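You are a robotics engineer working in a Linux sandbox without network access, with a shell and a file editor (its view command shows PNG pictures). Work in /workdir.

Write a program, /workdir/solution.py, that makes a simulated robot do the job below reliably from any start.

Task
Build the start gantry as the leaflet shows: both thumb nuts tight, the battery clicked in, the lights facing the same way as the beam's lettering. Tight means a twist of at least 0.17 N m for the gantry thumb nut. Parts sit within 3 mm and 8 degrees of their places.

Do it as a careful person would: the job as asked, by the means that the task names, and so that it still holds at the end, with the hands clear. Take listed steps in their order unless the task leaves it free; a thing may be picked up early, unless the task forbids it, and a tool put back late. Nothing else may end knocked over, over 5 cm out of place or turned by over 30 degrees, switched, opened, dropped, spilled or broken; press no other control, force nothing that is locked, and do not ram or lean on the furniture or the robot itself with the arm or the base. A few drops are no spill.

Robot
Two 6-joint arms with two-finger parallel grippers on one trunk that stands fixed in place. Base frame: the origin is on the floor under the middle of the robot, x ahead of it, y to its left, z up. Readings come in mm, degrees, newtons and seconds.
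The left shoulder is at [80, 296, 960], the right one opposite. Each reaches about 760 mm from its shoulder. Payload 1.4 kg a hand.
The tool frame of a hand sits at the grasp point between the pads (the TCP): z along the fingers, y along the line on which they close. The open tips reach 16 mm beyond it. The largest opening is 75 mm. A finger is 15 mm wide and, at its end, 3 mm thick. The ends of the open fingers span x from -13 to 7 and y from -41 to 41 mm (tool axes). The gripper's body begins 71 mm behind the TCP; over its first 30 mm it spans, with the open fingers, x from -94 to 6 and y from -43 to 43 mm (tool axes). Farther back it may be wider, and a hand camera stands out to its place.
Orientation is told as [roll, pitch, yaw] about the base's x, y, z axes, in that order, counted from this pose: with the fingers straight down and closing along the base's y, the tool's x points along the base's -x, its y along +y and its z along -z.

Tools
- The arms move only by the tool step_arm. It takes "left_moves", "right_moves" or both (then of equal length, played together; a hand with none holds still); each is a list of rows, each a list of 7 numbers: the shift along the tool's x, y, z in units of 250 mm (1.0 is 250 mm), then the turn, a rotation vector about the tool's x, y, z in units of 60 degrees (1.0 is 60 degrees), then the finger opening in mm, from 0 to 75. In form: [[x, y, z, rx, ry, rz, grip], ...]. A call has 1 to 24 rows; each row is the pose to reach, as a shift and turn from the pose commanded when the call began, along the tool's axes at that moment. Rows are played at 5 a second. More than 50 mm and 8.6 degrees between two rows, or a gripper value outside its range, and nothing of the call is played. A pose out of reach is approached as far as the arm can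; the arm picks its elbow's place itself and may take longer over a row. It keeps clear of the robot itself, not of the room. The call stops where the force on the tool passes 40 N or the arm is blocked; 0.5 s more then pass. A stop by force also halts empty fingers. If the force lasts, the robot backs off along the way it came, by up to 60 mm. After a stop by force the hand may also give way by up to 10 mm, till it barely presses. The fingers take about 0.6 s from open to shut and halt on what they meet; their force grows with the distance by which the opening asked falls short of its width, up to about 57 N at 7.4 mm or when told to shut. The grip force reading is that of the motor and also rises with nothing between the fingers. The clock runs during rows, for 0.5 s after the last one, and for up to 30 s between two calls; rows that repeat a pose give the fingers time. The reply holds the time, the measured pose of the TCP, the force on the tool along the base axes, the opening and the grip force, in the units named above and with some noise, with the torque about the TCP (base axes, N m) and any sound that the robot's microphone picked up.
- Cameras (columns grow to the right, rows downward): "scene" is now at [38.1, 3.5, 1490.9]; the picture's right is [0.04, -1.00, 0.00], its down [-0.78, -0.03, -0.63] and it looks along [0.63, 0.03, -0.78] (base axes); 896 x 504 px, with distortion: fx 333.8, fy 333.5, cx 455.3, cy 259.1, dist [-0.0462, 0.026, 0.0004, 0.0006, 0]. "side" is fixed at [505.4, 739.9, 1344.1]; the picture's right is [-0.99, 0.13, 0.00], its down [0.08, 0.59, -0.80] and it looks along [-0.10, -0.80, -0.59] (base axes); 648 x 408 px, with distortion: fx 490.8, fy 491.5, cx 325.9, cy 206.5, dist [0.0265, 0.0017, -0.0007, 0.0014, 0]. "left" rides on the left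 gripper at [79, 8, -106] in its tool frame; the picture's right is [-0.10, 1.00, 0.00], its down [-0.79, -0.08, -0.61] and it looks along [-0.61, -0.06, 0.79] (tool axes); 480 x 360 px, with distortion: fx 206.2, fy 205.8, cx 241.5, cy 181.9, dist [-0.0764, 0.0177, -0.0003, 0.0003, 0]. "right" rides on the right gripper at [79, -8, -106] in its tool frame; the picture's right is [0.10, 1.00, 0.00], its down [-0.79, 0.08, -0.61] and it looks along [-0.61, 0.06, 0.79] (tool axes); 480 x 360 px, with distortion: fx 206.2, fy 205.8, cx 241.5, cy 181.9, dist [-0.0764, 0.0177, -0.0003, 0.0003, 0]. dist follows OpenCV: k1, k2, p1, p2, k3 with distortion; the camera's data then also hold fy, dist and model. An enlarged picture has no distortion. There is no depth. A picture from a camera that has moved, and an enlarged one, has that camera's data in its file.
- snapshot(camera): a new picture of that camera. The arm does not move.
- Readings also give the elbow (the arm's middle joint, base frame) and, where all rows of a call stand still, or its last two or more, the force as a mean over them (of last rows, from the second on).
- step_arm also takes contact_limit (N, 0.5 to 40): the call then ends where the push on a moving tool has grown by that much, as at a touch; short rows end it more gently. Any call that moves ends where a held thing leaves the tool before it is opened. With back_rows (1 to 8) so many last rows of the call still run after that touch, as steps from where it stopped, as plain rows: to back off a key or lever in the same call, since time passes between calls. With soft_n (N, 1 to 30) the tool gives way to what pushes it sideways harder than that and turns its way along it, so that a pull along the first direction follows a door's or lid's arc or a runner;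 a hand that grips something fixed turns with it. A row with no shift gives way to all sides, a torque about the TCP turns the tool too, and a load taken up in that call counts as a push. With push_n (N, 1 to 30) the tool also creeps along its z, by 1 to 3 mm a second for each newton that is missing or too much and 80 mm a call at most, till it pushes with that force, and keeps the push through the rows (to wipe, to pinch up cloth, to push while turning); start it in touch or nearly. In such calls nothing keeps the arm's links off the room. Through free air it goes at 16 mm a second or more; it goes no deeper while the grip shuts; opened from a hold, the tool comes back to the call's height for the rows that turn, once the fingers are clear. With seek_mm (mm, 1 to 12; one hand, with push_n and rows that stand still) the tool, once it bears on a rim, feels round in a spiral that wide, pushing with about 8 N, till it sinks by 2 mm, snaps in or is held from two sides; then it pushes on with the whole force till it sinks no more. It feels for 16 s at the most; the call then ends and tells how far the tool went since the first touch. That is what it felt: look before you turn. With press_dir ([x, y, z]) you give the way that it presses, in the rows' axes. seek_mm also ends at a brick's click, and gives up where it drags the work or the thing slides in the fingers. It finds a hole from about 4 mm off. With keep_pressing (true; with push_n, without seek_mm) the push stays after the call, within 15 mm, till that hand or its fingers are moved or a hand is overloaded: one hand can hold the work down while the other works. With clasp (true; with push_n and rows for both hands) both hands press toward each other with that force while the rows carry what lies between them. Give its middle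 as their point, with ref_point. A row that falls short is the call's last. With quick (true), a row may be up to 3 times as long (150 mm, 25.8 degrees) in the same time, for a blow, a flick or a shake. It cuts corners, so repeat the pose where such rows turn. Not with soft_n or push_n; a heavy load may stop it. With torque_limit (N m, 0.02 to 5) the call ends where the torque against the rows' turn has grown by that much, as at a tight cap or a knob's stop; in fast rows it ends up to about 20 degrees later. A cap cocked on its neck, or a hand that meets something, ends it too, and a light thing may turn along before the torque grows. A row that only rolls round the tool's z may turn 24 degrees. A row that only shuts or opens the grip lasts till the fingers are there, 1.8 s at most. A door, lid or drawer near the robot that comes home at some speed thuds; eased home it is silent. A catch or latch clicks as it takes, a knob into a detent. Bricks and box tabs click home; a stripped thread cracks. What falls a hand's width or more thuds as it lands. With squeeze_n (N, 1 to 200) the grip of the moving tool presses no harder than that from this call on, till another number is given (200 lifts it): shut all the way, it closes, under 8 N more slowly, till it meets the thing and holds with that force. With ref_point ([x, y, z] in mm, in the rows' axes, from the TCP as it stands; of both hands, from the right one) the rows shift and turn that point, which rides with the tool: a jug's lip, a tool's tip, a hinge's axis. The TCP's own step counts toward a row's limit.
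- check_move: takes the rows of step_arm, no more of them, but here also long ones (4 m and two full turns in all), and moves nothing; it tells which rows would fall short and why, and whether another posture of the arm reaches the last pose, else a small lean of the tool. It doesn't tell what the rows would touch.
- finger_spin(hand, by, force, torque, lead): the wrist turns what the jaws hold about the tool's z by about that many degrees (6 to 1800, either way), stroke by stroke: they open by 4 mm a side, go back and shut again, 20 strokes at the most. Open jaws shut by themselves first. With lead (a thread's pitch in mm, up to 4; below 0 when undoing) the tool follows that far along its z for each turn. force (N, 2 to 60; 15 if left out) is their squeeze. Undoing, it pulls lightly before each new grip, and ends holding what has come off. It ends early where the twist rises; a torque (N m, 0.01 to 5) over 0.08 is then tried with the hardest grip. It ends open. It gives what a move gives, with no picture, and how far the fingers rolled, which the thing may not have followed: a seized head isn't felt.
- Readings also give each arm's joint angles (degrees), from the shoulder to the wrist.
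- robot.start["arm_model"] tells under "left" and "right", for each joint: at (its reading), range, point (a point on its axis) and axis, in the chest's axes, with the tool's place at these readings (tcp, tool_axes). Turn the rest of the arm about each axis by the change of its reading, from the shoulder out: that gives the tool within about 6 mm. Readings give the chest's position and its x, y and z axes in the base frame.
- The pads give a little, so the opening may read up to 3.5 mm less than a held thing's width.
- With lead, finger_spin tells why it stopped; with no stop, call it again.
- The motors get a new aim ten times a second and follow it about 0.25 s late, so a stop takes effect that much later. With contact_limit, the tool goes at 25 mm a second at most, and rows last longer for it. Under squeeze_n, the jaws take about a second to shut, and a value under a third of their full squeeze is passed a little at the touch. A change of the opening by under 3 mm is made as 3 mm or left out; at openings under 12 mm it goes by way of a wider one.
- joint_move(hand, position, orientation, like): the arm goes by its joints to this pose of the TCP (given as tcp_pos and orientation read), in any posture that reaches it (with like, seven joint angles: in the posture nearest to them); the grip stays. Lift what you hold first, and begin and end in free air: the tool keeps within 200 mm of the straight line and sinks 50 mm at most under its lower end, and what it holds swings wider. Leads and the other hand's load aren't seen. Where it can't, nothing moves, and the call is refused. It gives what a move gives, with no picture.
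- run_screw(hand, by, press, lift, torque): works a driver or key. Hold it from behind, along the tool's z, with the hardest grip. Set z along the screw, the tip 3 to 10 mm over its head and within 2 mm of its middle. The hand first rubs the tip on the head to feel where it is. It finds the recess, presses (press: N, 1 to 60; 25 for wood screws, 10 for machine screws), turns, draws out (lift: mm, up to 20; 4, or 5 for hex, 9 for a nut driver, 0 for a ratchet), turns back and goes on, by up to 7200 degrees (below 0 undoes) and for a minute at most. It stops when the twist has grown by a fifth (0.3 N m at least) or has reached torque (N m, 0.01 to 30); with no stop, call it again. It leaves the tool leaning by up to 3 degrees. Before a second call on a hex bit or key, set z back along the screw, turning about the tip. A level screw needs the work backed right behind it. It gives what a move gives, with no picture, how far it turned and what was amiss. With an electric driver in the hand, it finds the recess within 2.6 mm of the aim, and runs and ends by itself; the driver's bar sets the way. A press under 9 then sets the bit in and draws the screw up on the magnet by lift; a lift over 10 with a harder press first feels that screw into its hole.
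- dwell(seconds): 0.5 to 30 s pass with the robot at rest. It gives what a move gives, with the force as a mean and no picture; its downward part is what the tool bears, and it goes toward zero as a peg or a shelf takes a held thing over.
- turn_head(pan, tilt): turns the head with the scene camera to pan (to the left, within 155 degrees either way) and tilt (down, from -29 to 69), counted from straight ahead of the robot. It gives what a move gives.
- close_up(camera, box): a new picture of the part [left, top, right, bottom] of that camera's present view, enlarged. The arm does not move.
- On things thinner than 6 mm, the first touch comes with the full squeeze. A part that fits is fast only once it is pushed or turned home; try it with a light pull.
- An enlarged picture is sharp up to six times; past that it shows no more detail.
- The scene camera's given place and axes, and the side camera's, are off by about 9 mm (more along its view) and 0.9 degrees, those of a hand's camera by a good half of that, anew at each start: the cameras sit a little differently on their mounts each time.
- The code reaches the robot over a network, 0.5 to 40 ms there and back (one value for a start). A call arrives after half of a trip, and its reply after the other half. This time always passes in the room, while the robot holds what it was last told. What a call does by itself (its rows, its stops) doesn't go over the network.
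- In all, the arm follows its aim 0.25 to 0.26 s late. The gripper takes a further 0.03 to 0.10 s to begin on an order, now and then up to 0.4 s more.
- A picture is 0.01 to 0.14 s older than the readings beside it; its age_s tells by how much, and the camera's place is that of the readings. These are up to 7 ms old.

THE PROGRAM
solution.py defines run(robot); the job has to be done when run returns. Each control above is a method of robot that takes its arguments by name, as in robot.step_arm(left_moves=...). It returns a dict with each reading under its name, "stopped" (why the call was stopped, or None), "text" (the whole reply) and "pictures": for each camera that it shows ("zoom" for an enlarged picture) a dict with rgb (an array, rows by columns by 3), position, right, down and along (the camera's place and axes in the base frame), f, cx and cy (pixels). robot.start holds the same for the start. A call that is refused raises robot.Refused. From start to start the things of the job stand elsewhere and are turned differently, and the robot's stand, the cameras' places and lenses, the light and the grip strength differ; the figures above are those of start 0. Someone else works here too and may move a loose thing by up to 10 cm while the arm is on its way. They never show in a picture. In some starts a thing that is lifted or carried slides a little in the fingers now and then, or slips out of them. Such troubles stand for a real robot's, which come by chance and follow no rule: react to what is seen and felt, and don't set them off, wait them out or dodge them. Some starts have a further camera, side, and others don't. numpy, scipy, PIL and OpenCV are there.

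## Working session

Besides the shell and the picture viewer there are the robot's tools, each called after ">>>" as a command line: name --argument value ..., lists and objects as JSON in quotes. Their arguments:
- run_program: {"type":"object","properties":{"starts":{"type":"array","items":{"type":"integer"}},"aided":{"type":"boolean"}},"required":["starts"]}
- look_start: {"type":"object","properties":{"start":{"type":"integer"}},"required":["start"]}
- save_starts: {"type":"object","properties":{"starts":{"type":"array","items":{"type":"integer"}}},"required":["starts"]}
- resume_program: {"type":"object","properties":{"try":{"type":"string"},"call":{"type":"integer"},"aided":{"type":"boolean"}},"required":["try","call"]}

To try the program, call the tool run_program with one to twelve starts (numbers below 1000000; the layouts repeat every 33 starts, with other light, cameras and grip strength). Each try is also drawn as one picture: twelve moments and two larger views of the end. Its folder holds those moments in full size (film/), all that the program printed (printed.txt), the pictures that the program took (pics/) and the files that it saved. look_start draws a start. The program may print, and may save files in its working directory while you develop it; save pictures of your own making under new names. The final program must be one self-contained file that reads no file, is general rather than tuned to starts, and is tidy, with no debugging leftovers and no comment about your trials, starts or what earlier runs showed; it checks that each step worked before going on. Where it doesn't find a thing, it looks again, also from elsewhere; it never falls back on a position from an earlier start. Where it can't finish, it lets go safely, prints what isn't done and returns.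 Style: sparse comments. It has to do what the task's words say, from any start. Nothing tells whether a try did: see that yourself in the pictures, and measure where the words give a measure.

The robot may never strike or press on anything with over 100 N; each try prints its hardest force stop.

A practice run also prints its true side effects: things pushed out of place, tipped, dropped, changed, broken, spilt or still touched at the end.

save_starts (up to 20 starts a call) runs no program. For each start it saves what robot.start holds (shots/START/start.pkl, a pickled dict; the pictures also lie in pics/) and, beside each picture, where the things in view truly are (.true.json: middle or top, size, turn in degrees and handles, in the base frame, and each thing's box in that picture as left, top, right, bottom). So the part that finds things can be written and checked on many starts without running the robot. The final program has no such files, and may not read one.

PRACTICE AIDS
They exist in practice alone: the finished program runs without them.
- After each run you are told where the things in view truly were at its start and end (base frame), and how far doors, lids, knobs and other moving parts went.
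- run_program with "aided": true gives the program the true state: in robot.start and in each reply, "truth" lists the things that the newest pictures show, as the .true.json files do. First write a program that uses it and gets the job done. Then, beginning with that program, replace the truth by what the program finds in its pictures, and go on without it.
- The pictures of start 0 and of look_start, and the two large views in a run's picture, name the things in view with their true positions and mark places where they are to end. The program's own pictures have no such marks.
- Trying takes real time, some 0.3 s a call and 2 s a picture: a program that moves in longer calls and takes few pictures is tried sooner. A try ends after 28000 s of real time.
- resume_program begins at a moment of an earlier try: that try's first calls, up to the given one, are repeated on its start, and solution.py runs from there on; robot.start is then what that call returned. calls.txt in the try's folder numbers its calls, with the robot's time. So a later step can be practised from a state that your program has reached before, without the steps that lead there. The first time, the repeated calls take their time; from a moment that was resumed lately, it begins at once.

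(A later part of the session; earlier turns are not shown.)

>>> run_program --starts '[171,196,176,177,180,183,165,168,189,186,169,170]'

```text
start 171: the program ran to its end; ended at 1557 s after 1402 calls; force stops 0; side effects: none; picture: runs/038_start171/film.png
truly, at the start (base frame, mm): gantry base middle [518.0, -63.0, 820.0], turned -96.0 degrees; gantry beam middle [289.0, 94.0, 751.0], turned -82.0 degrees; truss tower middle [419.0, 193.0, 800.0], turned -61.0 degrees; truss tower middle [591.0, 362.0, 800.0], turned -74.0 degrees; red start light middle [431.0, -72.0, 760.0], turned 27.0 degrees; yellow start light middle [295.0, -133.0, 760.0], turned 60.0 degrees; green start light middle [499.0, -303.0, 760.0], turned 137.0 degrees; chequered flag middle [324.0, -220.0, 749.0], turned 118.0 degrees; gantry thumb nut middle [283.0, 334.0, 746.0], turned -65.0 degrees; gantry thumb nut middle [471.0, 345.0, 746.0], turned 171.0 degrees; block battery middle [504.0, 140.0, 749.0], turned 103.0 degrees
truly, at the end (base frame, mm): gantry base middle [351.0, 71.0, 820.0], turned -90.0 degrees; gantry beam middle [350.0, 71.0, 878.0], turned 90.0 degrees; truss tower middle [351.0, 196.0, 807.0], turned 0.0 degrees; truss tower middle [350.0, -54.0, 807.0], turned 180.0 degrees; red start light middle [352.0, 41.0, 891.0], turned 90.0 degrees; yellow start light middle [351.0, 71.0, 891.0], turned 90.0 degrees; green start light middle [352.0, 101.0, 891.0], turned 89.0 degrees; chequered flag middle [351.0, 157.0, 915.0], turned 89.0 degrees; gantry thumb nut middle [350.0, -54.0, 889.0], turned -108.0 degrees; gantry thumb nut middle [351.0, 196.0, 889.0], turned 154.0 degrees; block battery middle [350.0, -1.0, 906.0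], turned 90.0 degrees
truly, parts that move: pedal bin lid turns from 0 (shut) to 94 (open) degrees: -0 at the start, -0 to -0 on the way, -0 at the end
The nut 1 stood a twist of 0.44 N m.
The nut 2 stood a twist of 0.39 N m.
Trying again: stopped in row 5 (left hand): the held thing left the tool; the commanded pose is now the measured one.
The battery clicked in.
The gantry is built.
t 1556 cpu 108

start 196: the program ran to its end; ended at 1795 s after 1554 calls; force stops 0; side effects: none; picture: runs/038_start196/film.png
truly, at the start (base frame, mm): gantry base middle [461.0, 50.0, 820.0], turned -76.0 degrees; gantry beam middle [266.0, 170.0, 751.0], turned -99.0 degrees; truss tower middle [596.0, 299.0, 800.0], turned -107.0 degrees; truss tower middle [543.0, 421.0, 800.0], turned -49.0 degrees; red start light middle [463.0, -259.0, 760.0], turned -52.0 degrees; yellow start light middle [311.0, -99.0, 760.0], turned -14.0 degrees; green start light middle [417.0, -382.0, 751.0], turned 155.0 degrees; chequered flag middle [314.0, -259.0, 749.0], turned -141.0 degrees; gantry thumb nut middle [354.0, 183.0, 746.0], turned 93.0 degrees; gantry thumb nut middle [432.0, 319.0, 746.0], turned -43.0 degrees; block battery middle [586.0, 363.0, 749.0], turned 139.0 degrees; start gantry leaflet middle [628.0, 37.0, 883.0], turned -88.0 degrees
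truly, at the end (base frame, mm): gantry base middle [414.0, 51.0, 820.0], turned -95.0 degrees; gantry beam middle [414.0, 51.0, 878.0], turned -95.0 degrees; truss tower middle [425.0, 175.0, 807.0], turned -95.0 degrees; truss tower middle [403.0, -74.0, 807.0], turned -94.0 degrees; red start light middle [415.0, 81.0, 891.0], turned -96.0 degrees; yellow start light middle [413.0, 51.0, 891.0], turned -97.0 degrees; green start light middle [410.0, 21.0, 891.0], turned -95.0 degrees; chequered flag middle [394.0, -19.0, 915.0], turned 174.0 degrees; gantry thumb nut middle [403.0, -74.0, 889.0], turned 42.0 degrees; gantry thumb nut middle [425.0, 175.0, 889.0], turned -85.0 degrees; block battery middle [421.0, 123.0, 906.0], turned 86.0 degrees
truly, parts that move: pedal bin lid turns from 0 (shut) to 94 (open) degrees: -0 at the start, -0 to -0 on the way, -0 at the end
The nut 1 stood a twist of 0.40 N m.
The nut 2 stood a twist of 0.42 N m.
The battery clicked in.
Trying again: the flag does not lie as expected.
Trying again: the flag does not lie as expected.
Trying again: the flag does not lie as expected.
Trying again: the flag does not lie as expected.
Trying again: the flag does not lie as expected.
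Trying again: the flag does not lie as expected.
Trying again: the flag does not lie as expected.
Trying again: the flag does not lie as expected.
Trying again: the flag does not lie as expected.
Trying again: the flag does not lie as expected.
Trying again: the flag does not lie as expected.
Trying again: the flag does not lie as expected.
Trying again: the flag does not lie as expected.
Trying again: the flag does not lie as expected.
Trying again: the flag does not lie as expected.
Trying again: the flag does not lie as expected.
Trying again: the flag does not lie as expected.
Could not go on: the flag does not lie as expected.
Not done: flag.
t 1795 cpu 237

start 176: the program ran to its end; ended at 1526 s after 1309 calls; force stops 0; side effects: none; picture: runs/038_start176/film.png
truly, at the start (base frame, mm): gantry base middle [549.0, 85.0, 820.0], turned -93.0 degrees; gantry beam middle [423.0, 82.0, 751.0], turned -83.0 degrees; truss tower middle [564.0, 325.0, 800.0], turned -66.0 degrees; truss tower middle [509.0, 298.0, 800.0], turned -50.0 degrees; red start light middle [537.0, -212.0, 752.0], turned 154.0 degrees; yellow start light middle [351.0, -154.0, 760.0], turned 118.0 degrees; green start light middle [518.0, -146.0, 760.0], turned -112.0 degrees; chequered flag middle [441.0, -321.0, 784.0], turned -50.0 degrees; gantry thumb nut middle [324.0, 174.0, 746.0], turned -165.0 degrees; gantry thumb nut middle [352.0, 260.0, 746.0], turned 151.0 degrees; block battery middle [421.0, 332.0, 749.0], turned 76.0 degrees
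truly, at the end (base frame, mm): gantry base middle [402.0, 36.0, 820.0], turned -96.0 degrees; gantry beam middle [401.0, 36.0, 878.0], turned -96.0 degrees; truss tower middle [389.0, -88.0, 807.0], turned -96.0 degrees; truss tower middle [414.0, 160.0, 807.0], turned -96.0 degrees; red start light middle [403.0, 66.0, 891.0], turned -95.0 degrees; yellow start light middle [400.0, 36.0, 891.0], turned -95.0 degrees; green start light middle [397.0, 6.0, 891.0], turned -96.0 degrees; chequered flag middle [393.0, -50.0, 915.0], turned -96.0 degrees; gantry thumb nut middle [389.0, -89.0, 889.0], turned 125.0 degrees; gantry thumb nut middle [414.0, 160.0, 889.0], turned -172.0 degrees; block battery middle [409.0, 107.0, 906.0], turned 84.0 degrees
truly, parts that move: pedal bin lid turns from 0 (shut) to 94 (open) degrees: -0 at the start, -0 to -0 on the way, -0 at the end
Trying again: stopped in row 7 (right hand): the held thing left the tool; the commanded pose is now the measured one.
Trying again: the nut 1 is no longer there.
The nut 1 stood a twist of 0.40 N m.
The nut 2 stood a twist of 0.41 N m.
The battery clicked in.
The gantry is built.
t 1525 cpu 98

start 177: the program ran to its end; ended at 1586 s after 1372 calls; force stops 0; side effects: none; picture: runs/038_start177/film.png
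truly, at the start (base frame, mm): gantry base middle [492.0, 30.0, 820.0], turned -85.0 degrees; gantry beam middle [377.0, -29.0, 751.0], turned 90.0 degrees; truss tower middle [490.0, 246.0, 800.0], turned -105.0 degrees; truss tower middle [442.0, 217.0, 800.0], turned -64.0 degrees; red start light middle [433.0, -275.0, 760.0], turned 6.0 degrees; yellow start light middle [452.0, -451.0, 760.0], turned 2.0 degrees; green start light middle [512.0, -233.0, 760.0], turned -93.0 degrees; chequered flag middle [349.0, -281.0, 784.0], turned 163.0 degrees; gantry thumb nut middle [310.0, 351.0, 746.0], turned 122.0 degrees; gantry thumb nut middle [306.0, 163.0, 746.0], turned 65.0 degrees; block battery middle [586.0, 113.0, 749.0], turned -141.0 degrees; start gantry leaflet middle [701.0, -8.0, 883.0], turned -90.0 degrees
truly, at the end (base frame, mm): gantry base middle [397.0, 22.0, 820.0], turned -87.0 degrees; gantry beam middle [396.0, 22.0, 878.0], turned -87.0 degrees; truss tower middle [391.0, 146.0, 807.0], turned -87.0 degrees; truss tower middle [403.0, -103.0, 807.0], turned 93.0 degrees; red start light middle [393.0, 52.0, 891.0], turned -86.0 degrees; yellow start light middle [395.0, 22.0, 891.0], turned -88.0 degrees; green start light middle [396.0, -8.0, 891.0], turned -88.0 degrees; chequered flag middle [401.0, -64.0, 915.0], turned -87.0 degrees; gantry thumb nut middle [391.0, 147.0, 889.0], turned 32.0 degrees; gantry thumb nut middle [403.0, -103.0, 889.0], turned -15.0 degrees; block battery middle [393.0, 94.0, 906.0], turned -87.0 degrees
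truly, parts that move: pedal bin lid turns from 0 (shut) to 94 (open) degrees: -0 at the start, -0 to -0 on the way, -0 at the end
Trying again: stopped in row 6 (right hand): the held thing left the tool; the commanded pose is now the measured one.
Trying again: stopped in row 6 (right hand): the held thing left the tool; the commanded pose is now the measured one.
The nut 1 stood a twist of 0.41 N m.
The nut 2 stood a twist of 0.39 N m.
Trying again: the battery is no longer there.
The battery clicked in.
The gantry is built.
t 1585 cpu 101

start 180: the program ran to its end; ended at 1432 s after 1194 calls; force stops 0; side effects: none; picture: runs/038_start180/film.png
truly, at the start (base frame, mm): gantry base middle [503.0, -50.0, 820.0], turned 83.0 degrees; gantry beam middle [381.0, -189.0, 751.0], turned -102.0 degrees; truss tower middle [525.0, 207.0, 800.0], turned -128.0 degrees; truss tower middle [650.0, 198.0, 800.0], turned -111.0 degrees; red start light middle [595.0, -146.0, 760.0], turned 161.0 degrees; yellow start light middle [413.0, -518.0, 752.0], turned -30.0 degrees; green start light middle [328.0, -396.0, 760.0], turned -14.0 degrees; chequered flag middle [596.0, -342.0, 784.0], turned -103.0 degrees; gantry thumb nut middle [403.0, 17.0, 746.0], turned -30.0 degrees; gantry thumb nut middle [376.0, 96.0, 746.0], turned 156.0 degrees; block battery middle [326.0, 293.0, 749.0], turned -69.0 degrees; start gantry leaflet middle [712.0, -80.0, 883.0], turned -90.0 degrees
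truly, at the end (base frame, mm): gantry base middle [397.0, -15.0, 820.0], turned 90.0 degrees; gantry beam middle [397.0, -15.0, 878.0], turned -90.0 degrees; truss tower middle [396.0, 110.0, 807.0], turned -90.0 degrees; truss tower middle [398.0, -140.0, 807.0], turned -180.0 degrees; red start light middle [396.0, 15.0, 891.0], turned -90.0 degrees; yellow start light middle [396.0, -15.0, 891.0], turned -90.0 degrees; green start light middle [396.0, -45.0, 891.0], turned -90.0 degrees; chequered flag middle [398.0, -101.0, 915.0], turned -89.0 degrees; gantry thumb nut middle [398.0, -140.0, 889.0], turned 148.0 degrees; gantry thumb nut middle [396.0, 110.0, 889.0], turned 47.0 degrees; block battery middle [397.0, 57.0, 907.0], turned 91.0 degrees
truly, parts that move: pedal bin lid turns from 0 (shut) to 94 (open) degrees: -0 at the start, -0 to -0 on the way, -0 at the end
The nut 1 stood a twist of 0.39 N m.
The nut 2 stood a twist of 0.39 N m.
The battery clicked in.
The gantry is built.
t 1432 cpu 93

start 183: the program ran to its end; ended at 1368 s after 1219 calls; force stops 0; side effects: none; picture: runs/038_start183/film.png
truly, at the start (base frame, mm): gantry base middle [422.0, -16.0, 820.0], turned -86.0 degrees; gantry beam middle [240.0, -172.0, 751.0], turned -76.0 degrees; truss tower middle [434.0, 278.0, 800.0], turned -82.0 degrees; truss tower middle [350.0, 251.0, 800.0], turned -86.0 degrees; red start light middle [518.0, -222.0, 760.0], turned 74.0 degrees; yellow start light middle [502.0, -104.0, 760.0], turned -16.0 degrees; green start light middle [431.0, -327.0, 751.0], turned -111.0 degrees; chequered flag middle [408.0, -248.0, 784.0], turned 171.0 degrees; gantry thumb nut middle [238.0, 179.0, 746.0],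 turned 126.0 degrees; gantry thumb nut middle [644.0, 283.0, 746.0], turned -52.0 degrees; block battery middle [296.0, 77.0, 749.0], turned 120.0 degrees; start gantry leaflet middle [614.0, 23.0, 883.0], turned -89.0 degrees
truly, at the end (base frame, mm): gantry base middle [421.0, -16.0, 820.0], turned -86.0 degrees; gantry beam middle [420.0, -16.0, 878.0], turned -86.0 degrees; truss tower middle [411.0, 108.0, 807.0], turned -85.0 degrees; truss tower middle [430.0, -141.0, 807.0], turned -175.0 degrees; red start light middle [417.0, 14.0, 891.0], turned -86.0 degrees; yellow start light middle [419.0, -16.0, 891.0], turned -85.0 degrees; green start light middle [421.0, -46.0, 891.0], turned -87.0 degrees; chequered flag middle [427.0, -102.0, 915.0], turned -85.0 degrees; gantry thumb nut middle [430.0, -141.0, 889.0], turned 72.0 degrees; gantry thumb nut middle [411.0, 108.0, 889.0], turned -34.0 degrees; block battery middle [415.0, 55.0, 906.0], turned 95.0 degrees
truly, parts that move: pedal bin lid turns from 0 (shut) to 94 (open) degrees: -0 at the start, -0 to -0 on the way, -0 at the end
The nut 1 stood a twist of 0.39 N m.
Trying again: a move fell short.
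The nut 2 stood a twist of 0.43 N m.
The battery clicked in.
The gantry is built.
t 1367 cpu 85

start 165: the program ran to its end; ended at 1420 s after 1233 calls; force stops 0; side effects: none; picture: runs/038_start165/film.png
truly, at the start (base frame, mm): gantry base middle [612.0, 8.0, 820.0], turned 85.0 degrees; gantry beam middle [378.0, 90.0, 751.0], turned 92.0 degrees; truss tower middle [563.0, 257.0, 800.0], turned -83.0 degrees; truss tower middle [511.0, 310.0, 800.0], turned -111.0 degrees; red start light middle [457.0, 49.0, 760.0], turned -46.0 degrees; yellow start light middle [451.0, -163.0, 760.0], turned -83.0 degrees; green start light middle [507.0, -154.0, 760.0], turned -112.0 degrees; chequered flag middle [367.0, -207.0, 784.0], turned 73.0 degrees; gantry thumb nut middle [450.0, 309.0, 746.0], turned -62.0 degrees; gantry thumb nut middle [458.0, 193.0, 746.0], turned -8.0 degrees; block battery middle [730.0, 232.0, 749.0], turned -46.0 degrees
truly, at the end (base frame, mm): gantry base middle [392.0, 29.0, 820.0], turned 90.0 degrees; gantry beam middle [391.0, 29.0, 878.0], turned 90.0 degrees; truss tower middle [390.0, 154.0, 807.0], turned -90.0 degrees; truss tower middle [393.0, -96.0, 807.0], turned -180.0 degrees; red start light middle [393.0, -1.0, 891.0], turned 89.0 degrees; yellow start light middle [393.0, 29.0, 891.0], turned 91.0 degrees; green start light middle [392.0, 59.0, 891.0], turned 91.0 degrees; chequered flag middle [390.0, 114.0, 915.0], turned 91.0 degrees; gantry thumb nut middle [393.0, -96.0, 889.0], turned -78.0 degrees; gantry thumb nut middle [391.0, 154.0, 889.0], turned 92.0 degrees; block battery middle [392.0, -44.0, 906.0], turned 91.0 degrees
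truly, parts that move: pedal bin lid turns from 0 (shut) to 94 (open) degrees: -0 at the start, -0 to -0 on the way, -0 at the end
The nut 1 stood a twist of 0.39 N m.
The nut 2 stood a twist of 0.40 N m.
The battery clicked in.
The gantry is built.
t 1419 cpu 90

start 168: the program ran to its end; ended at 1535 s after 1442 calls; force stops 0; side effects: none; picture: runs/038_start168/film.png
truly, at the start (base frame, mm): gantry base middle [616.0, 41.0, 820.0], turned 87.0 degrees; gantry beam middle [493.0, 14.0, 751.0], turned 81.0 degrees; truss tower middle [504.0, 227.0, 800.0], turned -63.0 degrees; truss tower middle [636.0, 340.0, 800.0], turned -119.0 degrees; red start light middle [357.0, -188.0, 760.0], turned 9.0 degrees; yellow start light middle [409.0, 73.0, 760.0], turned 163.0 degrees; green start light middle [348.0, -51.0, 760.0], turned -151.0 degrees; chequered flag middle [580.0, -165.0, 784.0], turned 86.0 degrees; gantry thumb nut middle [375.0, 138.0, 746.0], turned -33.0 degrees; gantry thumb nut middle [737.0, 370.0, 746.0], turned -128.0 degrees; block battery middle [437.0, 221.0, 749.0], turned 104.0 degrees
truly, at the end (base frame, mm): gantry base middle [436.0, 16.0, 820.0], turned 84.0 degrees; gantry beam middle [436.0, 17.0, 878.0], turned 84.0 degrees; truss tower middle [450.0, 140.0, 807.0], turned -97.0 degrees; truss tower middle [422.0, -108.0, 807.0], turned -95.0 degrees; red start light middle [434.0, -13.0, 891.0], turned 84.0 degrees; yellow start light middle [437.0, 17.0, 891.0], turned 85.0 degrees; green start light middle [441.0, 46.0, 891.0], turned 83.0 degrees; chequered flag middle [445.0, 102.0, 915.0], turned 84.0 degrees; gantry thumb nut middle [450.0, 140.0, 889.0], turned 174.0 degrees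; gantry thumb nut middle [422.0, -108.0, 889.0], turned 138.0 degrees; block battery middle [428.0, -55.0, 906.0], turned 83.0 degrees
truly, parts that move: pedal bin lid turns from 0 (shut) to 94 (open) degrees: -0 at the start, -0 to -0 on the way, -0 at the end
Trying again: the nut 1 is no longer there.
Trying again: the nut 1 did not go in.
The nut 1 stood a twist of 0.44 N m.
The nut 2 stood a twist of 0.40 N m.
The battery clicked in.
The gantry is built.
t 1534 cpu 90

start 189: the program ran to its end; ended at 1605 s after 1409 calls; force stops 0; side effects: none; picture: runs/038_start189/film.png
truly, at the start (base frame, mm): gantry base middle [546.0, -39.0, 820.0], turned -89.0 degrees; gantry beam middle [617.0, 29.0, 751.0], turned -91.0 degrees; truss tower middle [657.0, 205.0, 800.0], turned -117.0 degrees; truss tower middle [525.0, 300.0, 800.0], turned -80.0 degrees; red start light middle [433.0, -206.0, 760.0], turned -110.0 degrees; yellow start light middle [481.0, -476.0, 752.0], turned -9.0 degrees; green start light middle [382.0, -241.0, 760.0], turned 61.0 degrees; chequered flag middle [423.0, -11.0, 784.0], turned -110.0 degrees; gantry thumb nut middle [447.0, 110.0, 746.0], turned -84.0 degrees; gantry thumb nut middle [761.0, 182.0, 746.0], turned -146.0 degrees; block battery middle [433.0, 175.0, 749.0], turned -11.0 degrees
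truly, at the end (base frame, mm): gantry base middle [392.0, -13.0, 820.0], turned -89.0 degrees; gantry beam middle [392.0, -12.0, 878.0], turned -89.0 degrees; truss tower middle [390.0, 112.0, 807.0], turned -89.0 degrees; truss tower middle [395.0, -138.0, 807.0], turned -179.0 degrees; red start light middle [390.0, 18.0, 891.0], turned -89.0 degrees; yellow start light middle [390.0, -12.0, 891.0], turned -89.0 degrees; green start light middle [391.0, -42.0, 891.0], turned -89.0 degrees; chequered flag middle [393.0, -99.0, 915.0], turned -89.0 degrees; gantry thumb nut middle [395.0, -138.0, 889.0], turned 139.0 degrees; gantry thumb nut middle [389.0, 112.0, 889.0], turned -148.0 degrees; block battery middle [391.0, 59.0, 906.0], turned 92.0 degrees
truly, parts that move: pedal bin lid turns from 0 (shut) to 94 (open) degrees: -0 at the start, -0 to -0 on the way, -0 at the end
Trying again: stopped in row 11 (right hand): the held thing left the tool; the commanded pose is now the measured one.
The nut 1 stood a twist of 0.41 N m.
Trying again: the nut 2 is not free to be taken so.
The nut 2 stood a twist of 0.41 N m.
The battery clicked in.
The gantry is built.
t 1604 cpu 106

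start 186: the program ran to its end; ended at 1385 s after 1183 calls; force stops 0; side effects: none; picture: runs/038_start186/film.png
truly, at the start (base frame, mm): gantry base middle [612.0, -7.0, 820.0], turned -81.0 degrees; gantry beam middle [417.0, 63.0, 751.0], turned -96.0 degrees; truss tower middle [669.0, 260.0, 800.0], turned -79.0 degrees; truss tower middle [543.0, 310.0, 800.0], turned -78.0 degrees; red start light middle [465.0, -176.0, 760.0], turned 156.0 degrees; yellow start light middle [584.0, -327.0, 752.0], turned 104.0 degrees; green start light middle [491.0, -46.0, 760.0], turned 45.0 degrees; chequered flag middle [416.0, -240.0, 784.0], turned -179.0 degrees; gantry thumb nut middle [506.0, 98.0, 746.0], turned 103.0 degrees; gantry thumb nut middle [389.0, 245.0, 746.0], turned 142.0 degrees; block battery middle [470.0, 298.0, 749.0], turned -127.0 degrees
truly, at the end (base frame, mm): gantry base middle [387.0, 22.0, 820.0], turned -88.0 degrees; gantry beam middle [387.0, 22.0, 878.0], turned -88.0 degrees; truss tower middle [392.0, -103.0, 807.0], turned -178.0 degrees; truss tower middle [383.0, 147.0, 807.0], turned -88.0 degrees; red start light middle [385.0, 52.0, 891.0], turned -88.0 degrees; yellow start light middle [386.0, 22.0, 891.0], turned -89.0 degrees; green start light middle [387.0, -8.0, 891.0], turned -89.0 degrees; chequered flag middle [390.0, -64.0, 915.0], turned -86.0 degrees; gantry thumb nut middle [383.0, 147.0, 889.0], turned 145.0 degrees; gantry thumb nut middle [391.0, -103.0, 889.0], turned 145.0 degrees; block battery middle [385.0, 94.0, 906.0], turned -88.0 degrees
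truly, parts that move: pedal bin lid turns from 0 (shut) to 94 (open) degrees: -0 at the start, -0 to -0 on the way, -0 at the end
The nut 1 stood a twist of 0.39 N m.
The nut 2 stood a twist of 0.40 N m.
The battery clicked in.
Trying again: the yellow light is no longer there.
The gantry is built.
t 1384 cpu 80

start 169: the program ran to its end; ended at 1348 s after 1141 calls; force stops 0; side effects: none; picture: runs/038_start169/film.png
truly, at the start (base frame, mm): gantry base middle [499.0, 63.0, 820.0], turned -88.0 degrees; gantry beam middle [415.0, 154.0, 751.0], turned 91.0 degrees; truss tower middle [506.0, 299.0, 800.0], turned -106.0 degrees; truss tower middle [683.0, 275.0, 800.0], turned -89.0 degrees; red start light middle [504.0, -174.0, 760.0], turned -84.0 degrees; yellow start light middle [552.0, -215.0, 760.0], turned -5.0 degrees; green start light middle [406.0, -31.0, 760.0], turned 114.0 degrees; chequered flag middle [384.0, -204.0, 784.0], turned -141.0 degrees; gantry thumb nut middle [625.0, 267.0, 746.0], turned 103.0 degrees; gantry thumb nut middle [310.0, -38.0, 746.0], turned -4.0 degrees; block battery middle [576.0, 80.0, 749.0], turned -160.0 degrees
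truly, at the end (base frame, mm): gantry base middle [399.0, 33.0, 820.0], turned -89.0 degrees; gantry beam middle [398.0, 33.0, 878.0], turned -89.0 degrees; truss tower middle [396.0, 158.0, 807.0], turned -89.0 degrees; truss tower middle [401.0, -92.0, 807.0], turned -179.0 degrees; red start light middle [396.0, 63.0, 891.0], turned -88.0 degrees; yellow start light middle [397.0, 33.0, 891.0], turned -89.0 degrees; green start light middle [397.0, 3.0, 891.0], turned -89.0 degrees; chequered flag middle [400.0, -53.0, 915.0], turned -88.0 degrees; gantry thumb nut middle [396.0, 158.0, 889.0], turned 116.0 degrees; gantry thumb nut middle [401.0, -92.0, 889.0], turned -102.0 degrees; block battery middle [397.0, 104.0, 906.0], turned 91.0 degrees
truly, parts that move: pedal bin lid turns from 0 (shut) to 94 (open) degrees: -0 at the start, -0 to -0 on the way, -0 at the end
The nut 1 stood a twist of 0.43 N m.
The nut 2 stood a twist of 0.39 N m.
The battery clicked in.
The gantry is built.
t 1346 cpu 81

start 170: the program ran to its end; ended at 1261 s after 1074 calls; force stops 0; side effects: none; picture: runs/038_start170/film.png
truly, at the start (base frame, mm): gantry base middle [537.0, 24.0, 820.0], turned -78.0 degrees; gantry beam middle [392.0, 213.0, 751.0], turned -94.0 degrees; truss tower middle [507.0, 268.0, 800.0], turned -77.0 degrees; truss tower middle [456.0, 373.0, 800.0], turned -105.0 degrees; red start light middle [337.0, -215.0, 760.0], turned -58.0 degrees; yellow start light middle [424.0, -48.0, 760.0], turned 86.0 degrees; green start light middle [507.0, -284.0, 760.0], turned 12.0 degrees; chequered flag middle [481.0, -356.0, 784.0], turned 38.0 degrees; gantry thumb nut middle [475.0, 221.0, 746.0], turned 61.0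 degrees; gantry thumb nut middle [449.0, 463.0, 746.0], turned -157.0 degrees; block battery middle [338.0, 451.0, 749.0], turned -99.0 degrees; start gantry leaflet middle [707.0, 100.0, 883.0], turned -92.0 degrees
truly, at the end (base frame, mm): gantry base middle [354.0, 31.0, 820.0], turned -90.0 degrees; gantry beam middle [354.0, 31.0, 878.0], turned 90.0 degrees; truss tower middle [353.0, 156.0, 807.0], turned -90.0 degrees; truss tower middle [355.0, -93.0, 807.0], turned -179.0 degrees; red start light middle [356.0, 1.0, 891.0], turned 91.0 degrees; yellow start light middle [356.0, 31.0, 891.0], turned 90.0 degrees; green start light middle [355.0, 61.0, 891.0], turned 91.0 degrees; chequered flag middle [354.0, 117.0, 915.0], turned 89.0 degrees; gantry thumb nut middle [354.0, 156.0, 889.0], turned 66.0 degrees; gantry thumb nut middle [355.0, -94.0, 889.0], turned 154.0 degrees; block battery middle [355.0, -41.0, 906.0], turned 91.0 degrees
truly, parts that move: pedal bin lid turns from 0 (shut) to 94 (open) degrees: -0 at the start, -0 to -0 on the way, -0 at the end
The nut 1 stood a twist of 0.40 N m.
The nut 2 stood a twist of 0.39 N m.
The battery clicked in.
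The gantry is built.
t 1259 cpu 71
```

```bash
cd /workdir && cat lg.sh; ./lg.sh 038 196 | awk '/== flag/{f=1} f' | cut -c1-200 | head -90
```

```text
#!/bin/bash
# lg.sh RUN START [a]: notes of a run (a = with vision lines)
f=runs/$1_start$2/log.txt; [ -f $f ] || { echo "no $f"; exit; }
if [ -z "$3" ]; then grep -v '^      f' $f; else cat $f; fi | sed -E 's/ +/ /g; s/\[ /[/g; s/([0-9]\.[0-9])[0-9]+/\1/g' | cut -c1-150
 1348 [1158] == flag: right cost 2.6 tilt 30 stop None
 1369 [1171] width 17.1 of 18 force 51.4
 1379 [1178] witness merit 0.9 of 31 from [-205.4 64. 96.7]
 1394 [1202] aligned 2 [-0.1 0.4 14.5 -0.1 -0.3 -0.3 ] way [0.1 0.0] sd [0.1 0.1 0.1 0.1 0.1 0.3]
 1395 [1203] sunk [0.6 -0.5 4.3 -1.2 -0.9 -0.3]
 1395 [1207] seen [0.4 -0.4 4.4 -1.2 -0.5 -0.3]
 1395 [1207] felt [0.0 -0.3 4.4 -1.2 -0.5 -0.3]
 1397 [1212] pressed [0.4 0.2 0.1 -1.2 -1.2 -0.8]
 1403 [1220] seated ['right camera', 'left camera'] [0.1 0.7 0.2 1.2 1. -0.3]
 1414 [1226] seated ['scene camera'] [0.2 0.2 0.4 -0.7 -0.7 0.9]
 1414 [1228] seated ['scene camera'] [-0.2 -0.2 -0.6 -0.9 -0.1 -0.4]
 1414 [1230] seated ['scene camera'] [0.0 -0.0 -0.3 -0.8 0.2 -0.3]
 1414 [1232] seated ['scene camera'] [0.0 -0.0 -0.1 -0.8 0.1 -1.3 ]
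 1414 [1239] == flag: right cost 12.2 tilt 52 stop [415.2 -23.4 871.0]
 1424 [1247] TROUBLE the flag does not lie as expected
 1436 [1257] == flag: right cost 11.7 tilt 52 stop [415.2 -23.4 871.0]
 1445 [1265] TROUBLE the flag does not lie as expected
 1457 [1275] == flag: right cost 13.1 tilt 52 stop [415.3 -23.4 871.0]
 1466 [1283] TROUBLE the flag does not lie as expected
 1478 [1293] == flag: right cost 14.3 tilt 52 stop [415.3 -23.5 871.0]
 1488 [1301] TROUBLE the flag does not lie as expected
 1500 [1311] == flag: right cost 17.5 tilt 52 stop [415.3 -23.5 871.0]
 1509 [1319] TROUBLE the flag does not lie as expected
 1521 [1329] == flag: right cost 23.2 tilt 52 stop [415.4 -23.5 871.0]
 1530 [1337] TROUBLE the flag does not lie as expected
 1542 [1347] == flag: right cost 29.8 tilt 52 stop [415.4 -23.6 871.0]
 1551 [1355] TROUBLE the flag does not lie as expected
 1563 [1365] == flag: right cost 39.6 tilt 52 stop [415.4 -23.6 871.0]
 1572 [1373] TROUBLE the flag does not lie as expected
 1584 [1383] == flag: right cost 52.3 tilt 52 stop [415.4 -23.6 871.0]
 1593 [1391] TROUBLE the flag does not lie as expected
 1605 [1401] == flag: right cost 68.5 tilt 52 stop [415.4 -23.7 871.0]
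 1614 [1409] TROUBLE the flag does not lie as expected
 1626 [1419] == flag: right cost 88.5 tilt 52 stop [415.5 -23.7 871.0]
 1635 [1427] TROUBLE the flag does not lie as expected
 1647 [1437] == flag: right cost 113.4 tilt 52 stop [415.5 -23.7 871.0]
 1656 [1445] TROUBLE the flag does not lie as expected
 1668 [1455] == flag: right cost 141.5 tilt 52 stop [415.5 -23.8 871.0]
 1678 [1463] TROUBLE the flag does not lie as expected
 1690 [1473] == flag: right cost 175.3 tilt 52 stop [415.5 -23.8 871.0]
 1698 [1481] TROUBLE the flag does not lie as expected
 1710 [1491] == flag: right cost 215.0 tilt 52 stop [415.6 -23.8 871.0]
 1720 [1499] TROUBLE the flag does not lie as expected
 1732 [1509] == flag: right cost 259.5 tilt 52 stop [415.6 -23.8 871.0]
 1741 [1517] TROUBLE the flag does not lie as expected
 1753 [1527] == flag: right cost 310.7 tilt 52 stop [415.6 -23.9 871.0]
 1763 [1535] TROUBLE the flag does not lie as expected
 1775 [1545] == flag: right cost 368.6 tilt 52 stop [415.6 -23.9 871.0]
 1784 [1553] TROUBLE the flag does not lie as expected
```

```bash
cd /workdir && ./lg.sh 038 196 a | awk '/== flag/{f=1} f' | cut -c1-200 | head -120; cat mt.py; cat exp/devtools.py
```

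```text
 1348 [1158] == flag: right cost 2.6 tilt 30 stop None
 f453 1164 t1362 right flag b0.7 c0.8 L181 [1. -0.1 -0.2 0.1 -0.3 1.7] id
 f454 1164 t1362 right flag b0.7 c0.8 L183 [0.7 -0.2 0.4 1. -0.5 0.5]
 f455 1167 t1365 right flag b0.6 c0.7 L193 [0.4 -0.6 -0.2 0.4 0.1 -0.2]
 f456 1169 t1367 right flag b0.6 c0.6 L180 [-0.4 -0.3 -1. -0.2 1. -0.1]
 1369 [1171] width 17.1 of 18 force 51.4
 f457 1173 t1371 right flag b0.7 c0.8 L151 [-0.2 0. -1.4 1.1 1.4 -0.3]
 f458 1177 t1379 right flag b0.7 c0.5 L160 [-0. -1.8 -0.2 -2.4 0.2 -0. ]
 f459 1178 t1379 right beam b0.7 c0.5 L128 [-0.8 0.5 -0.2 -0. -0. -0.1]
 1379 [1178] witness merit 0.9 of 31 from [-205.4 64. 96.7]
 f460 1181 t1383 left base b0.8 c0.8 L2046 [-0.2 -0.8 0.6 -0.2 0.2 0.3]
 f461 1184 t1385 right beam b0.7 c0.4 L117 [-0. 0.2 -0.2 -0. -0.1 -0.1]
 f462 1184 t1385 right flag b0.7 c0.5 L155 [0. -0.8 -0.1 -0.9 0. 0. ]
 f463 1186 t1385 left beam b0.8 c0.9 L904 [0.1 -0.3 0.3 -0. 0.1 -0. ]
 f464 1186 t1385 left flag b0.6 c0.7 L169 [0.4 0.3 0.1 0.1 0.1 -0.7]
 f465 1193 t1390 right beam b0.7 c0.5 L103 [-0.6 0.6 -0.1 0. -0.1 0. ]
 f466 1193 t1390 right flag b0.6 c0.5 L131 [-0.1 -0.1 0.1 0. 0.1 0.2]
 f467 1195 t1390 left beam b0.8 c0.9 L870 [0.1 -0.1 0.1 -0. 0. -0. ]
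 f468 1195 t1390 left flag b0.6 c0.7 L167 [0.2 -0.4 0.2 0.2 0.1 -0.5]
 f469 1200 t1394 right beam b0.7 c0.5 L116 [0.2 0.1 -0.2 0. -0.1 -0.1]
 f470 1200 t1394 right flag b0.6 c0.5 L132 [0. -0.1 -0. 0. 0. -0. ]
 f471 1202 t1394 left beam b0.8 c0.9 L863 [0.1 -0.1 0. -0. 0. 0. ]
 f472 1202 t1394 left flag b0.6 c0.7 L167 [0.2 -0. 0.1 0.1 0. -0.3]
 1394 [1202] aligned 2 [-0.1 0.4 14.5 -0.1 -0.3 -0.3 ] way [0.1 0.0] sd [0.1 0.1 0.1 0.1 0.1 0.3]
 1395 [1203] sunk [0.6 -0.5 4.3 -1.2 -0.9 -0.3]
 f473 1205 t1395 right beam b0.7 c0.6 L134 [-0.2 -0.1 -0.1 -0. -0.1 -0. ]
 f474 1205 t1395 right flag b0.8 c0.2 L88 [-0.2 0. 0. 0. 0.2 -0. ]
 f475 1207 t1395 left beam b0.8 c0.9 L889 [0.3 0. -0. -0. 0. 0. ]
 f476 1207 t1395 left flag b0.6 c0.7 L139 [0.2 0.2 -0. 0.5 -0.1 -0.1]
 1395 [1207] seen [0.4 -0.4 4.4 -1.2 -0.5 -0.3]
 1395 [1207] felt [0.0 -0.3 4.4 -1.2 -0.5 -0.3]
 f477 1210 t1397 right beam b0.7 c0.5 L91 [0.9 -2.1 -1.1 -0.1 -0. -0.1]
 f478 1210 t1397 right flag b0.7 c-0.1 L85 [-0.1 -0.3 0.4 0. 0.2 -0. ]
 f479 1212 t1397 left beam b0.7 c0.8 L882 [-0.2 1.4 0. 0. 0.1 -0. ]
 f480 1212 t1397 left flag b0.7 c0.6 L136 [-0. 1.1 -0. 0.2 -0. 0.2]
 1397 [1212] pressed [0.4 0.2 0.1 -1.2 -1.2 -0.8]
 f481 1218 t1403 right beam b0.7 c0.5 L167 [0. 0.6 -0.2 0.1 -0.1 -0.3]
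 f482 1218 t1403 right flag b0.7 c0.5 L126 [0.7 -0.7 0.2 1.1 -1.4 -0.1]
 f483 1220 t1403 left beam b0.8 c0.9 L887 [-0.2 0.2 0.1 -0. -0. 0.1]
 f484 1220 t1403 left flag b0.3 c0.6 L435 [0. 0.3 -0.2 -0.7 -0.1 -2. ]
 1403 [1220] seated ['right camera', 'left camera'] [0.1 0.7 0.2 1.2 1. -0.3]
 f485 1226 t1414 scene beam b0.7 c0.8 L1373 [-0.4 -1.2 0.5 0.1 -0.4 0.1]
 f486 1226 t1414 scene battery b0.7 c0.4 L220 [0.4 -0.2 0.1 -0.8 0.9 0.9]
 1414 [1226] seated ['scene camera'] [0.2 0.2 0.4 -0.7 -0.7 0.9]
 f487 1228 t1414 scene beam b0.7 c0.8 L1495 [-0.2 -0.2 0.4 0.1 -0.4 0.1]
 f488 1228 t1414 scene red light b0.7 c0.8 L180 [0.4 0.4 -1.8 -0.1 1.1 -0.5]
 1414 [1228] seated ['scene camera'] [-0.2 -0.2 -0.6 -0.9 -0.1 -0.4]
 f489 1230 t1414 scene beam b0.7 c0.8 L1515 [-0.3 -0.2 0.5 0. -0.4 0. ]
 f490 1230 t1414 scene green light b0.6 c0.7 L194 [0.5 0. -1.3 0.3 0.9 -0.3]
 1414 [1230] seated ['scene camera'] [0.0 -0.0 -0.3 -0.8 0.2 -0.3]
 f491 1232 t1414 scene beam b0.7 c0.8 L1531 [-0.1 -0.1 0.2 0. -0.4 0. ]
 f492 1232 t1414 scene yellow light b0.6 c0.5 L203 [0. -0.1 -0.3 0.2 0.9 -1.3]
 1414 [1232] seated ['scene camera'] [0.0 -0.0 -0.1 -0.8 0.1 -1.3 ]
 f493 1234 t1414 scene beam b0.7 c0.8 L1291 [-0.1 -0.1 0.4 0.1 -0.3 0. ]
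 f494 1234 t1414 scene flag b0.4 c0.2 L471 [7. 0.3 14.5 0.7 -3.5 7.6]
 f495 1236 t1414 scene flag b0.6 c0.4 L80 [0. 0. 0. 0. 0. 0.] id
 f496 1237 t1414 scene flag b0.2 c0.4 L513 [0. 0. 0. 0. 0. 0.] id
 f497 1238 t1414 scene flag b0.1 c0.6 L254 [0. 0. 0. 0. 0. 0.] id
 f498 1239 t1414 scene flag b0.1 c-0.0 L526 [0. 0. 0. 0. 0. 0.] id
 1414 [1239] == flag: right cost 12.2 tilt 52 stop [415.2 -23.4 871.0]
 f499 1242 t1424 right flag b0.2 c-0.0 L635 [11.2 16. 5.6 -9. -59.5 9.2] id
 f500 1242 t1424 right flag b0.2 c-0.2 L645 [6. -1. 4.8 0.1 -0.5 3.6]
 f501 1244 t1424 right flag b0.3 c0.3 L525 [-272.8 292.1 8.3 83.8 52. -68.7] id
 f502 1245 t1424 right flag b0.3 c0.4 L525 [-271.5 274.9 9.2 82.4 52.6 -68. ] id
 f503 1246 t1424 right flag b0.2 c0.3 L513 [-323.7 361.4 7.7 81.7 56. -65.7] id
 f504 1247 t1424 right flag b0.0 c0.4 L624 [83.9 513.7 0.1 -0. 0.2 154.1] id
 1424 [1247] TROUBLE the flag does not lie as expected
 f505 1253 t1436 scene flag b0.6 c0.5 L81 [0. 0. 0. 0. 0. 0.] id
 f506 1254 t1436 scene flag b0.2 c0.4 L143 [0. 0. 0. 0. 0. 0.] id
 f507 1255 t1436 scene flag b0.1 c0.5 L363 [0. 0. 0. 0. 0. 0.] id
 f508 1256 t1436 scene flag b0.1 c0.4 L185 [0. 0. 0. 0. 0. 0.] id
 1436 [1257] == flag: right cost 11.7 tilt 52 stop [415.2 -23.4 871.0]
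 f509 1260 t1445 right flag b0.2 c-0.0 L654 [16.7 34.7 9.8 121.7 -13.6 -123.8] id
 f510 1260 t1445 right flag b0.2 c-0.2 L641 [-5.9 3.7 3.2 0.2 0. 4.9]
 f511 1262 t1445 right flag b0.4 c0.3 L653 [-347.4 176.9 10.2 -6.6 91.7 23.7] id
 f512 1263 t1445 right flag b0.1 c0.3 L484 [84.9 606.8 9.3 -16.9 90.7 33.5] id
 f513 1264 t1445 right flag b0.4 c0.3 L651 [-304.3 126. 7.4 -32.3 89. 45.1] id
 f514 1265 t1445 right flag b0.4 c0.1 L478 [-263.9 75. 8.3 -71.7 73.8 82.2] id
 1445 [1265] TROUBLE the flag does not lie as expected
 f515 1271 t1457 scene flag b0.6 c0.4 L79 [0. 0. 0. 0. 0. 0.] id
 f516 1272 t1457 scene flag b0.2 c0.2 L121 [0. 0. 0. 0. 0. 0.] id
 f517 1273 t1457 scene flag b0.1 c0.5 L328 [0. 0. 0. 0. 0. 0.] id
 f518 1274 t1457 scene flag b0.1 c-0.0 L524 [0. 0. 0. 0. 0. 0.] id
 1457 [1275] == flag: right cost 13.1 tilt 52 stop [415.3 -23.4 871.0]
 f519 1278 t1466 right flag b0.3 c-0.0 L635 [10.6 24.6 4.7 -5.2 -59.3 14.5] id
 f520 1278 t1466 right flag b0.2 c-0.2 L644 [6.6 -1.4 4.7 0.1 -0.5 3.3]
 f521 1280 t1466 right flag b0.3 c0.3 L536 [-274.4 296.8 7.5 84.3 51.8 -69.7] id
 f522 1281 t1466 right flag b0.3 c0.3 L525 [-270.3 287.2 9.4 83.6 53.2 -68.5] id
 f523 1282 t1466 right flag b0.0 c0.4 L619 [82.7 513.7 0.2 -0.2 0.3 157.2] id
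 f524 1283 t1466 right flag b0.2 c0.3 L574 [-318.4 367.9 9.1 90. 45.5 -76.9] id
 1466 [1283] TROUBLE the flag does not lie as expected
 f525 1289 t1478 scene flag b0.6 c0.5 L80 [0. 0. 0. 0. 0. 0.] id
 f526 1290 t1478 scene flag b0.2 c0.3 L155 [0. 0. 0. 0. 0. 0.] id
 f527 1291 t1478 scene flag b0.1 c0.5 L367 [0. 0. 0. 0. 0. 0.] id
 f528 1292 t1478 scene flag b0.1 c-0.0 L526 [0. 0. 0. 0. 0. 0.] id
 1478 [1293] == flag: right cost 14.3 tilt 52 stop [415.3 -23.5 871.0]
 f529 1296 t1488 right flag b0.2 c-0.2 L562 [9.6 -15.2 0.7 -0.3 0.2 -137. ] id
 f530 1296 t1488 right flag b0.2 c-0.2 L641 [-5.8 4.6 4.1 0.3 -0.2 4. ]
 f531 1298 t1488 right flag b0.3 c0.3 L667 [-341.9 164. 10.5 -16. 90.9 31.2] id
 f532 1299 t1488 right flag b0.0 c0.4 L574 [45.3 520.6 0. 0.2 0.4 132.7] id
 f533 1300 t1488 right flag b0.3 c0.3 L582 [-317.6 70.2 10.8 -20.2 89.8 34.2] id
 f534 1301 t1488 right flag b0.1 c0.2 L214 [71.3 504.3 2.8 -80.1 -6.9 -131.7] id
 1488 [1301] TROUBLE the flag does not lie as expected
 f535 1307 t1500 scene flag b0.6 c0.5 L80 [0. 0. 0. 0. 0. 0.] id
 f536 1308 t1500 scene flag b0.2 c0.2 L119 [0. 0. 0. 0. 0. 0.] id
 f537 1309 t1500 scene flag b0.0 c0.5 L352 [0. 0. 0. 0. 0. 0.] id
 f538 1310 t1500 scene flag b0.1 c0.4 L535 [0. 0. 0. 0. 0. 0.] id
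 1500 [1311] == flag: right cost 17.5 tilt 52 stop [415.3 -23.5 871.0]
 f539 1314 t1509 right flag b0.2 c-0.2 L643 [0.6 19.7 1.5 -0.2 -0.6 3.8] id
 f540 1314 t1509 right flag b0.1 c-0.2 L645 [2.7 5.3 3.6 0.1 0. 7.2]
 f541 1316 t1509 right flag b0.4 c0.3 L521 [-345.2 172.7 8.7 -64.5 78.3 74.4] id
 f542 1317 t1509 right flag b0.1 c0.2 L326 [75.1 603.7 4.2 88.9 -18.5 152.3] id
 f543 1318 t1509 right flag b0.3 c0.3 L585 [-317. 71. 8.6 -24.8 89.2 39.8] id
 f544 1319 t1509 right flag b0.1 c0.3 L226 [75.5 502.5 2.7 -76.7 -14.8 -121.3] id
 1509 [1319] TROUBLE the flag does not lie as expected
 f545 1325 t1521 scene flag b0.6 c0.4 L79 [0. 0. 0. 0. 0. 0.] id
 f546 1326 t1521 scene flag b0.2 c0.4 L514 [0. 0. 0. 0. 0. 0.] id
 f547 1327 t1521 scene flag b0.1 c0.1 L86 [0. 0. 0. 0. 0. 0.] id
 f548 1328 t1521 scene flag b0.1 c-0.0 L529 [0. 0. 0. 0. 0. 0.] id
 1521 [1329] == flag: right cost 23.2 tilt 52 stop [415.4 -23.5 871.0]
"""mt.py RUN k1 k2 ... : montage of trace pictures, each scaled to 480 wide"""
import sys,glob,cv2,numpy as np
d='runs/%s_start%s'%tuple(sys.argv[1].split(':'))
ims=[]
for k in sys.argv[2:]:
    f=glob.glob(f'{d}/f{int(k):03d}_*')[0] if k.isdigit() else f'{d}/{k}'
    im=cv2.imread(f);s=480/im.shape[1];im=cv2.resize(im,None,fx=s,fy=s,interpolation=cv2.INTER_AREA)
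    o=np.zeros((360,480,3),np.uint8);o[:im.shape[0]]=im[:360];cv2.putText(o,k[-20:],(2,354),0,.5,(0,255,255),1);ims.append(o)
c=min(len(ims),3 if len(ims)!=4 else 2)
while len(ims)%c: ims.append(np.zeros_like(ims[0]))
cv2.imwrite('v/m.png',np.vstack([np.hstack(ims[i:i+c]) for i in range(0,len(ims),c)]))


import pickle, time, sys, traceback
class Log:
    before = 0
    def __init__(s, robot):
        s.r = robot; s.log = []; s.start = robot.start; s.Refused = robot.Refused; s.t = 0; s.n = 0; s.add('start', {}, robot.start)
    def add(s, n, k, r):
        d = {a: b for a, b in r.items() if a != 'pictures'}
        d['pics'] = {c: {a: b for a, b in p.items() if a != 'rgb'} for c, p in r.get('pictures', {}).items()}
        s.t = r.get('t', s.t); s.log.append((n, k, d))
    def save(s): pickle.dump(s.log, open('log.pkl', 'wb'))
    def __getattr__(s, n):
        def f(**k):
            try: r = getattr(s.r, n)(**k)
            except s.Refused as e:
                s.add(n, k, {'refused': str(e)}); open('log.txt', 'a').write(f'REFUSED {n} {e}\n'); raise
            s.add(n, k, r)
            odd = [l for l in r.get('text', '').splitlines() if n != 'close_up' and not l.startswith(('t:', 'left', 'right', 'chest', 'head', 'stops so', 'taken', 'stopped ', 'stopped in'))]
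            if odd or r.get('stopped'): open('log.txt', 'a').write(f'{s.t:5.0f} [{len(s.log)}] SAYS {(r.get("stopped") or "")[:90]} {odd}\n'[:300].rstrip() + '\n')
            return r
        return f
np.set_printoptions(precision=2, suppress=True, linewidth=200)
SC = np.array([1, 1, 1, RAD, RAD, RAD])
def _trace(self, views, name, best, blockers, tried=()):
    view = views[0]; im = np.clip(view.image[..., ::-1], 0, 255).astype(np.uint8).copy()
    shape = table_shape() if name == 'table' else self.shape(name)
    e = seen_edges(view, shape, best.pose, blockers, .5)
    if e is not None:
        for (u, v), k in zip(e['uv'], edge_terms(view, e, best.pose, .2)[3]): cv2.circle(im, (int(u*16), int(v*16)), 10, (0,255,0) if k > .5 else (255,0,255), -1, cv2.LINE_AA, 4)
    n = len(self.robot.log); off = gap(best.pose, self.belief.pose(name)) / SC if name in self.known + list(SIDE) else np.zeros(6)
    text = f'{n} t{self.robot.t:.0f} {view.camera[:5]} {name} b{best.backed:.2f} c{best.coloured:.2f} L{best.length:.0f}'
    cv2.putText(im, text, (2, 13), 0, .45, (0,0,255), 1); cv2.putText(im, str(off.round(1)), (2, 28), 0, .45, (0,0,255), 1)
    self.k = getattr(self, 'k', 0) + 1
    cv2.imwrite(f'f{self.k:03d}_{name.replace(" ", "")}.jpg', im, [cv2.IMWRITE_JPEG_QUALITY, 85])
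    open('log.txt', 'a').write(f'      f{self.k:03d} {text} {off.round(1)}{" id" if tried else ""}\n')
def _note(self, text):
    open('log.txt', 'a').write(f'{self.robot.t:5.0f} [{len(self.robot.log)}] {text}\n')
if 'Eyes' in globals(): Eyes.trace = _trace
if 'Hands' in globals(): Hands.note = _note
def checkpoint(j, tag):
    n = len(j.robot.log) - 1 + getattr(j.robot, 'before', 0)
    s = dict(belief=j.belief.__dict__, eyes={k: getattr(j.eyes, k) for k in ('known', 'phantoms', 'wood')},
             lenses={c: {k: (v.shape if k == 'rgb' else v) for k, v in p.items()} for c, p in j.eyes.lenses.items()},
             arms={h: {k: ({a: b for a, b in v.items() if a != 'pictures'} if k == 'reply' else v) for k, v in a.__dict__.items() if k not in ('robot', 'belief')} for h, a in j.arms.items()},
             job={k: v for k, v in j.__dict__.items() if k in ('placed', 'site', 'done', 'fast', 'attempts', 'pad_give', 'shoved')}, n=n)
    pickle.dump(s, open(f'ck{n:04d}_{tag.replace(" ", "")}.pkl', 'wb'))
def resumed(robot, path):
    s = pickle.load(open(path, 'rb')); r = Log(robot); r.before = s['n']
    pics = {c.split()[0]: dict(p, rgb=np.zeros(p['rgb'], np.uint8)) for c, p in s['lenses'].items()}
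    r.start = dict(s['arms']['left']['reply'], **{k: v for k, v in s['arms']['right']['reply'].items() if k.startswith('right')}, pictures=pics)
    j = Builder(r); j.belief.__dict__.update(s['belief']); j.eyes.__dict__.update(s['eyes']); j.__dict__.update(s['job']); j.done = set(j.done); j.placed = s['job'].get('fitted', j.placed)
    for h, a in j.arms.items(): a.__dict__.update(s['arms'][h])
    return r, j
if 'Builder' in globals():
    _persist = Builder.persist
    def _kept(self, step, *args):
        checkpoint(self, step.__name__ + ''.join(args)); return _persist(self, step, *args)
    Builder.persist = _kept
```

```bash
cd /workdir && python3 mt.py 038:196 453 464 480 482 484 494 495 499 500
```

```text
(no output)
```

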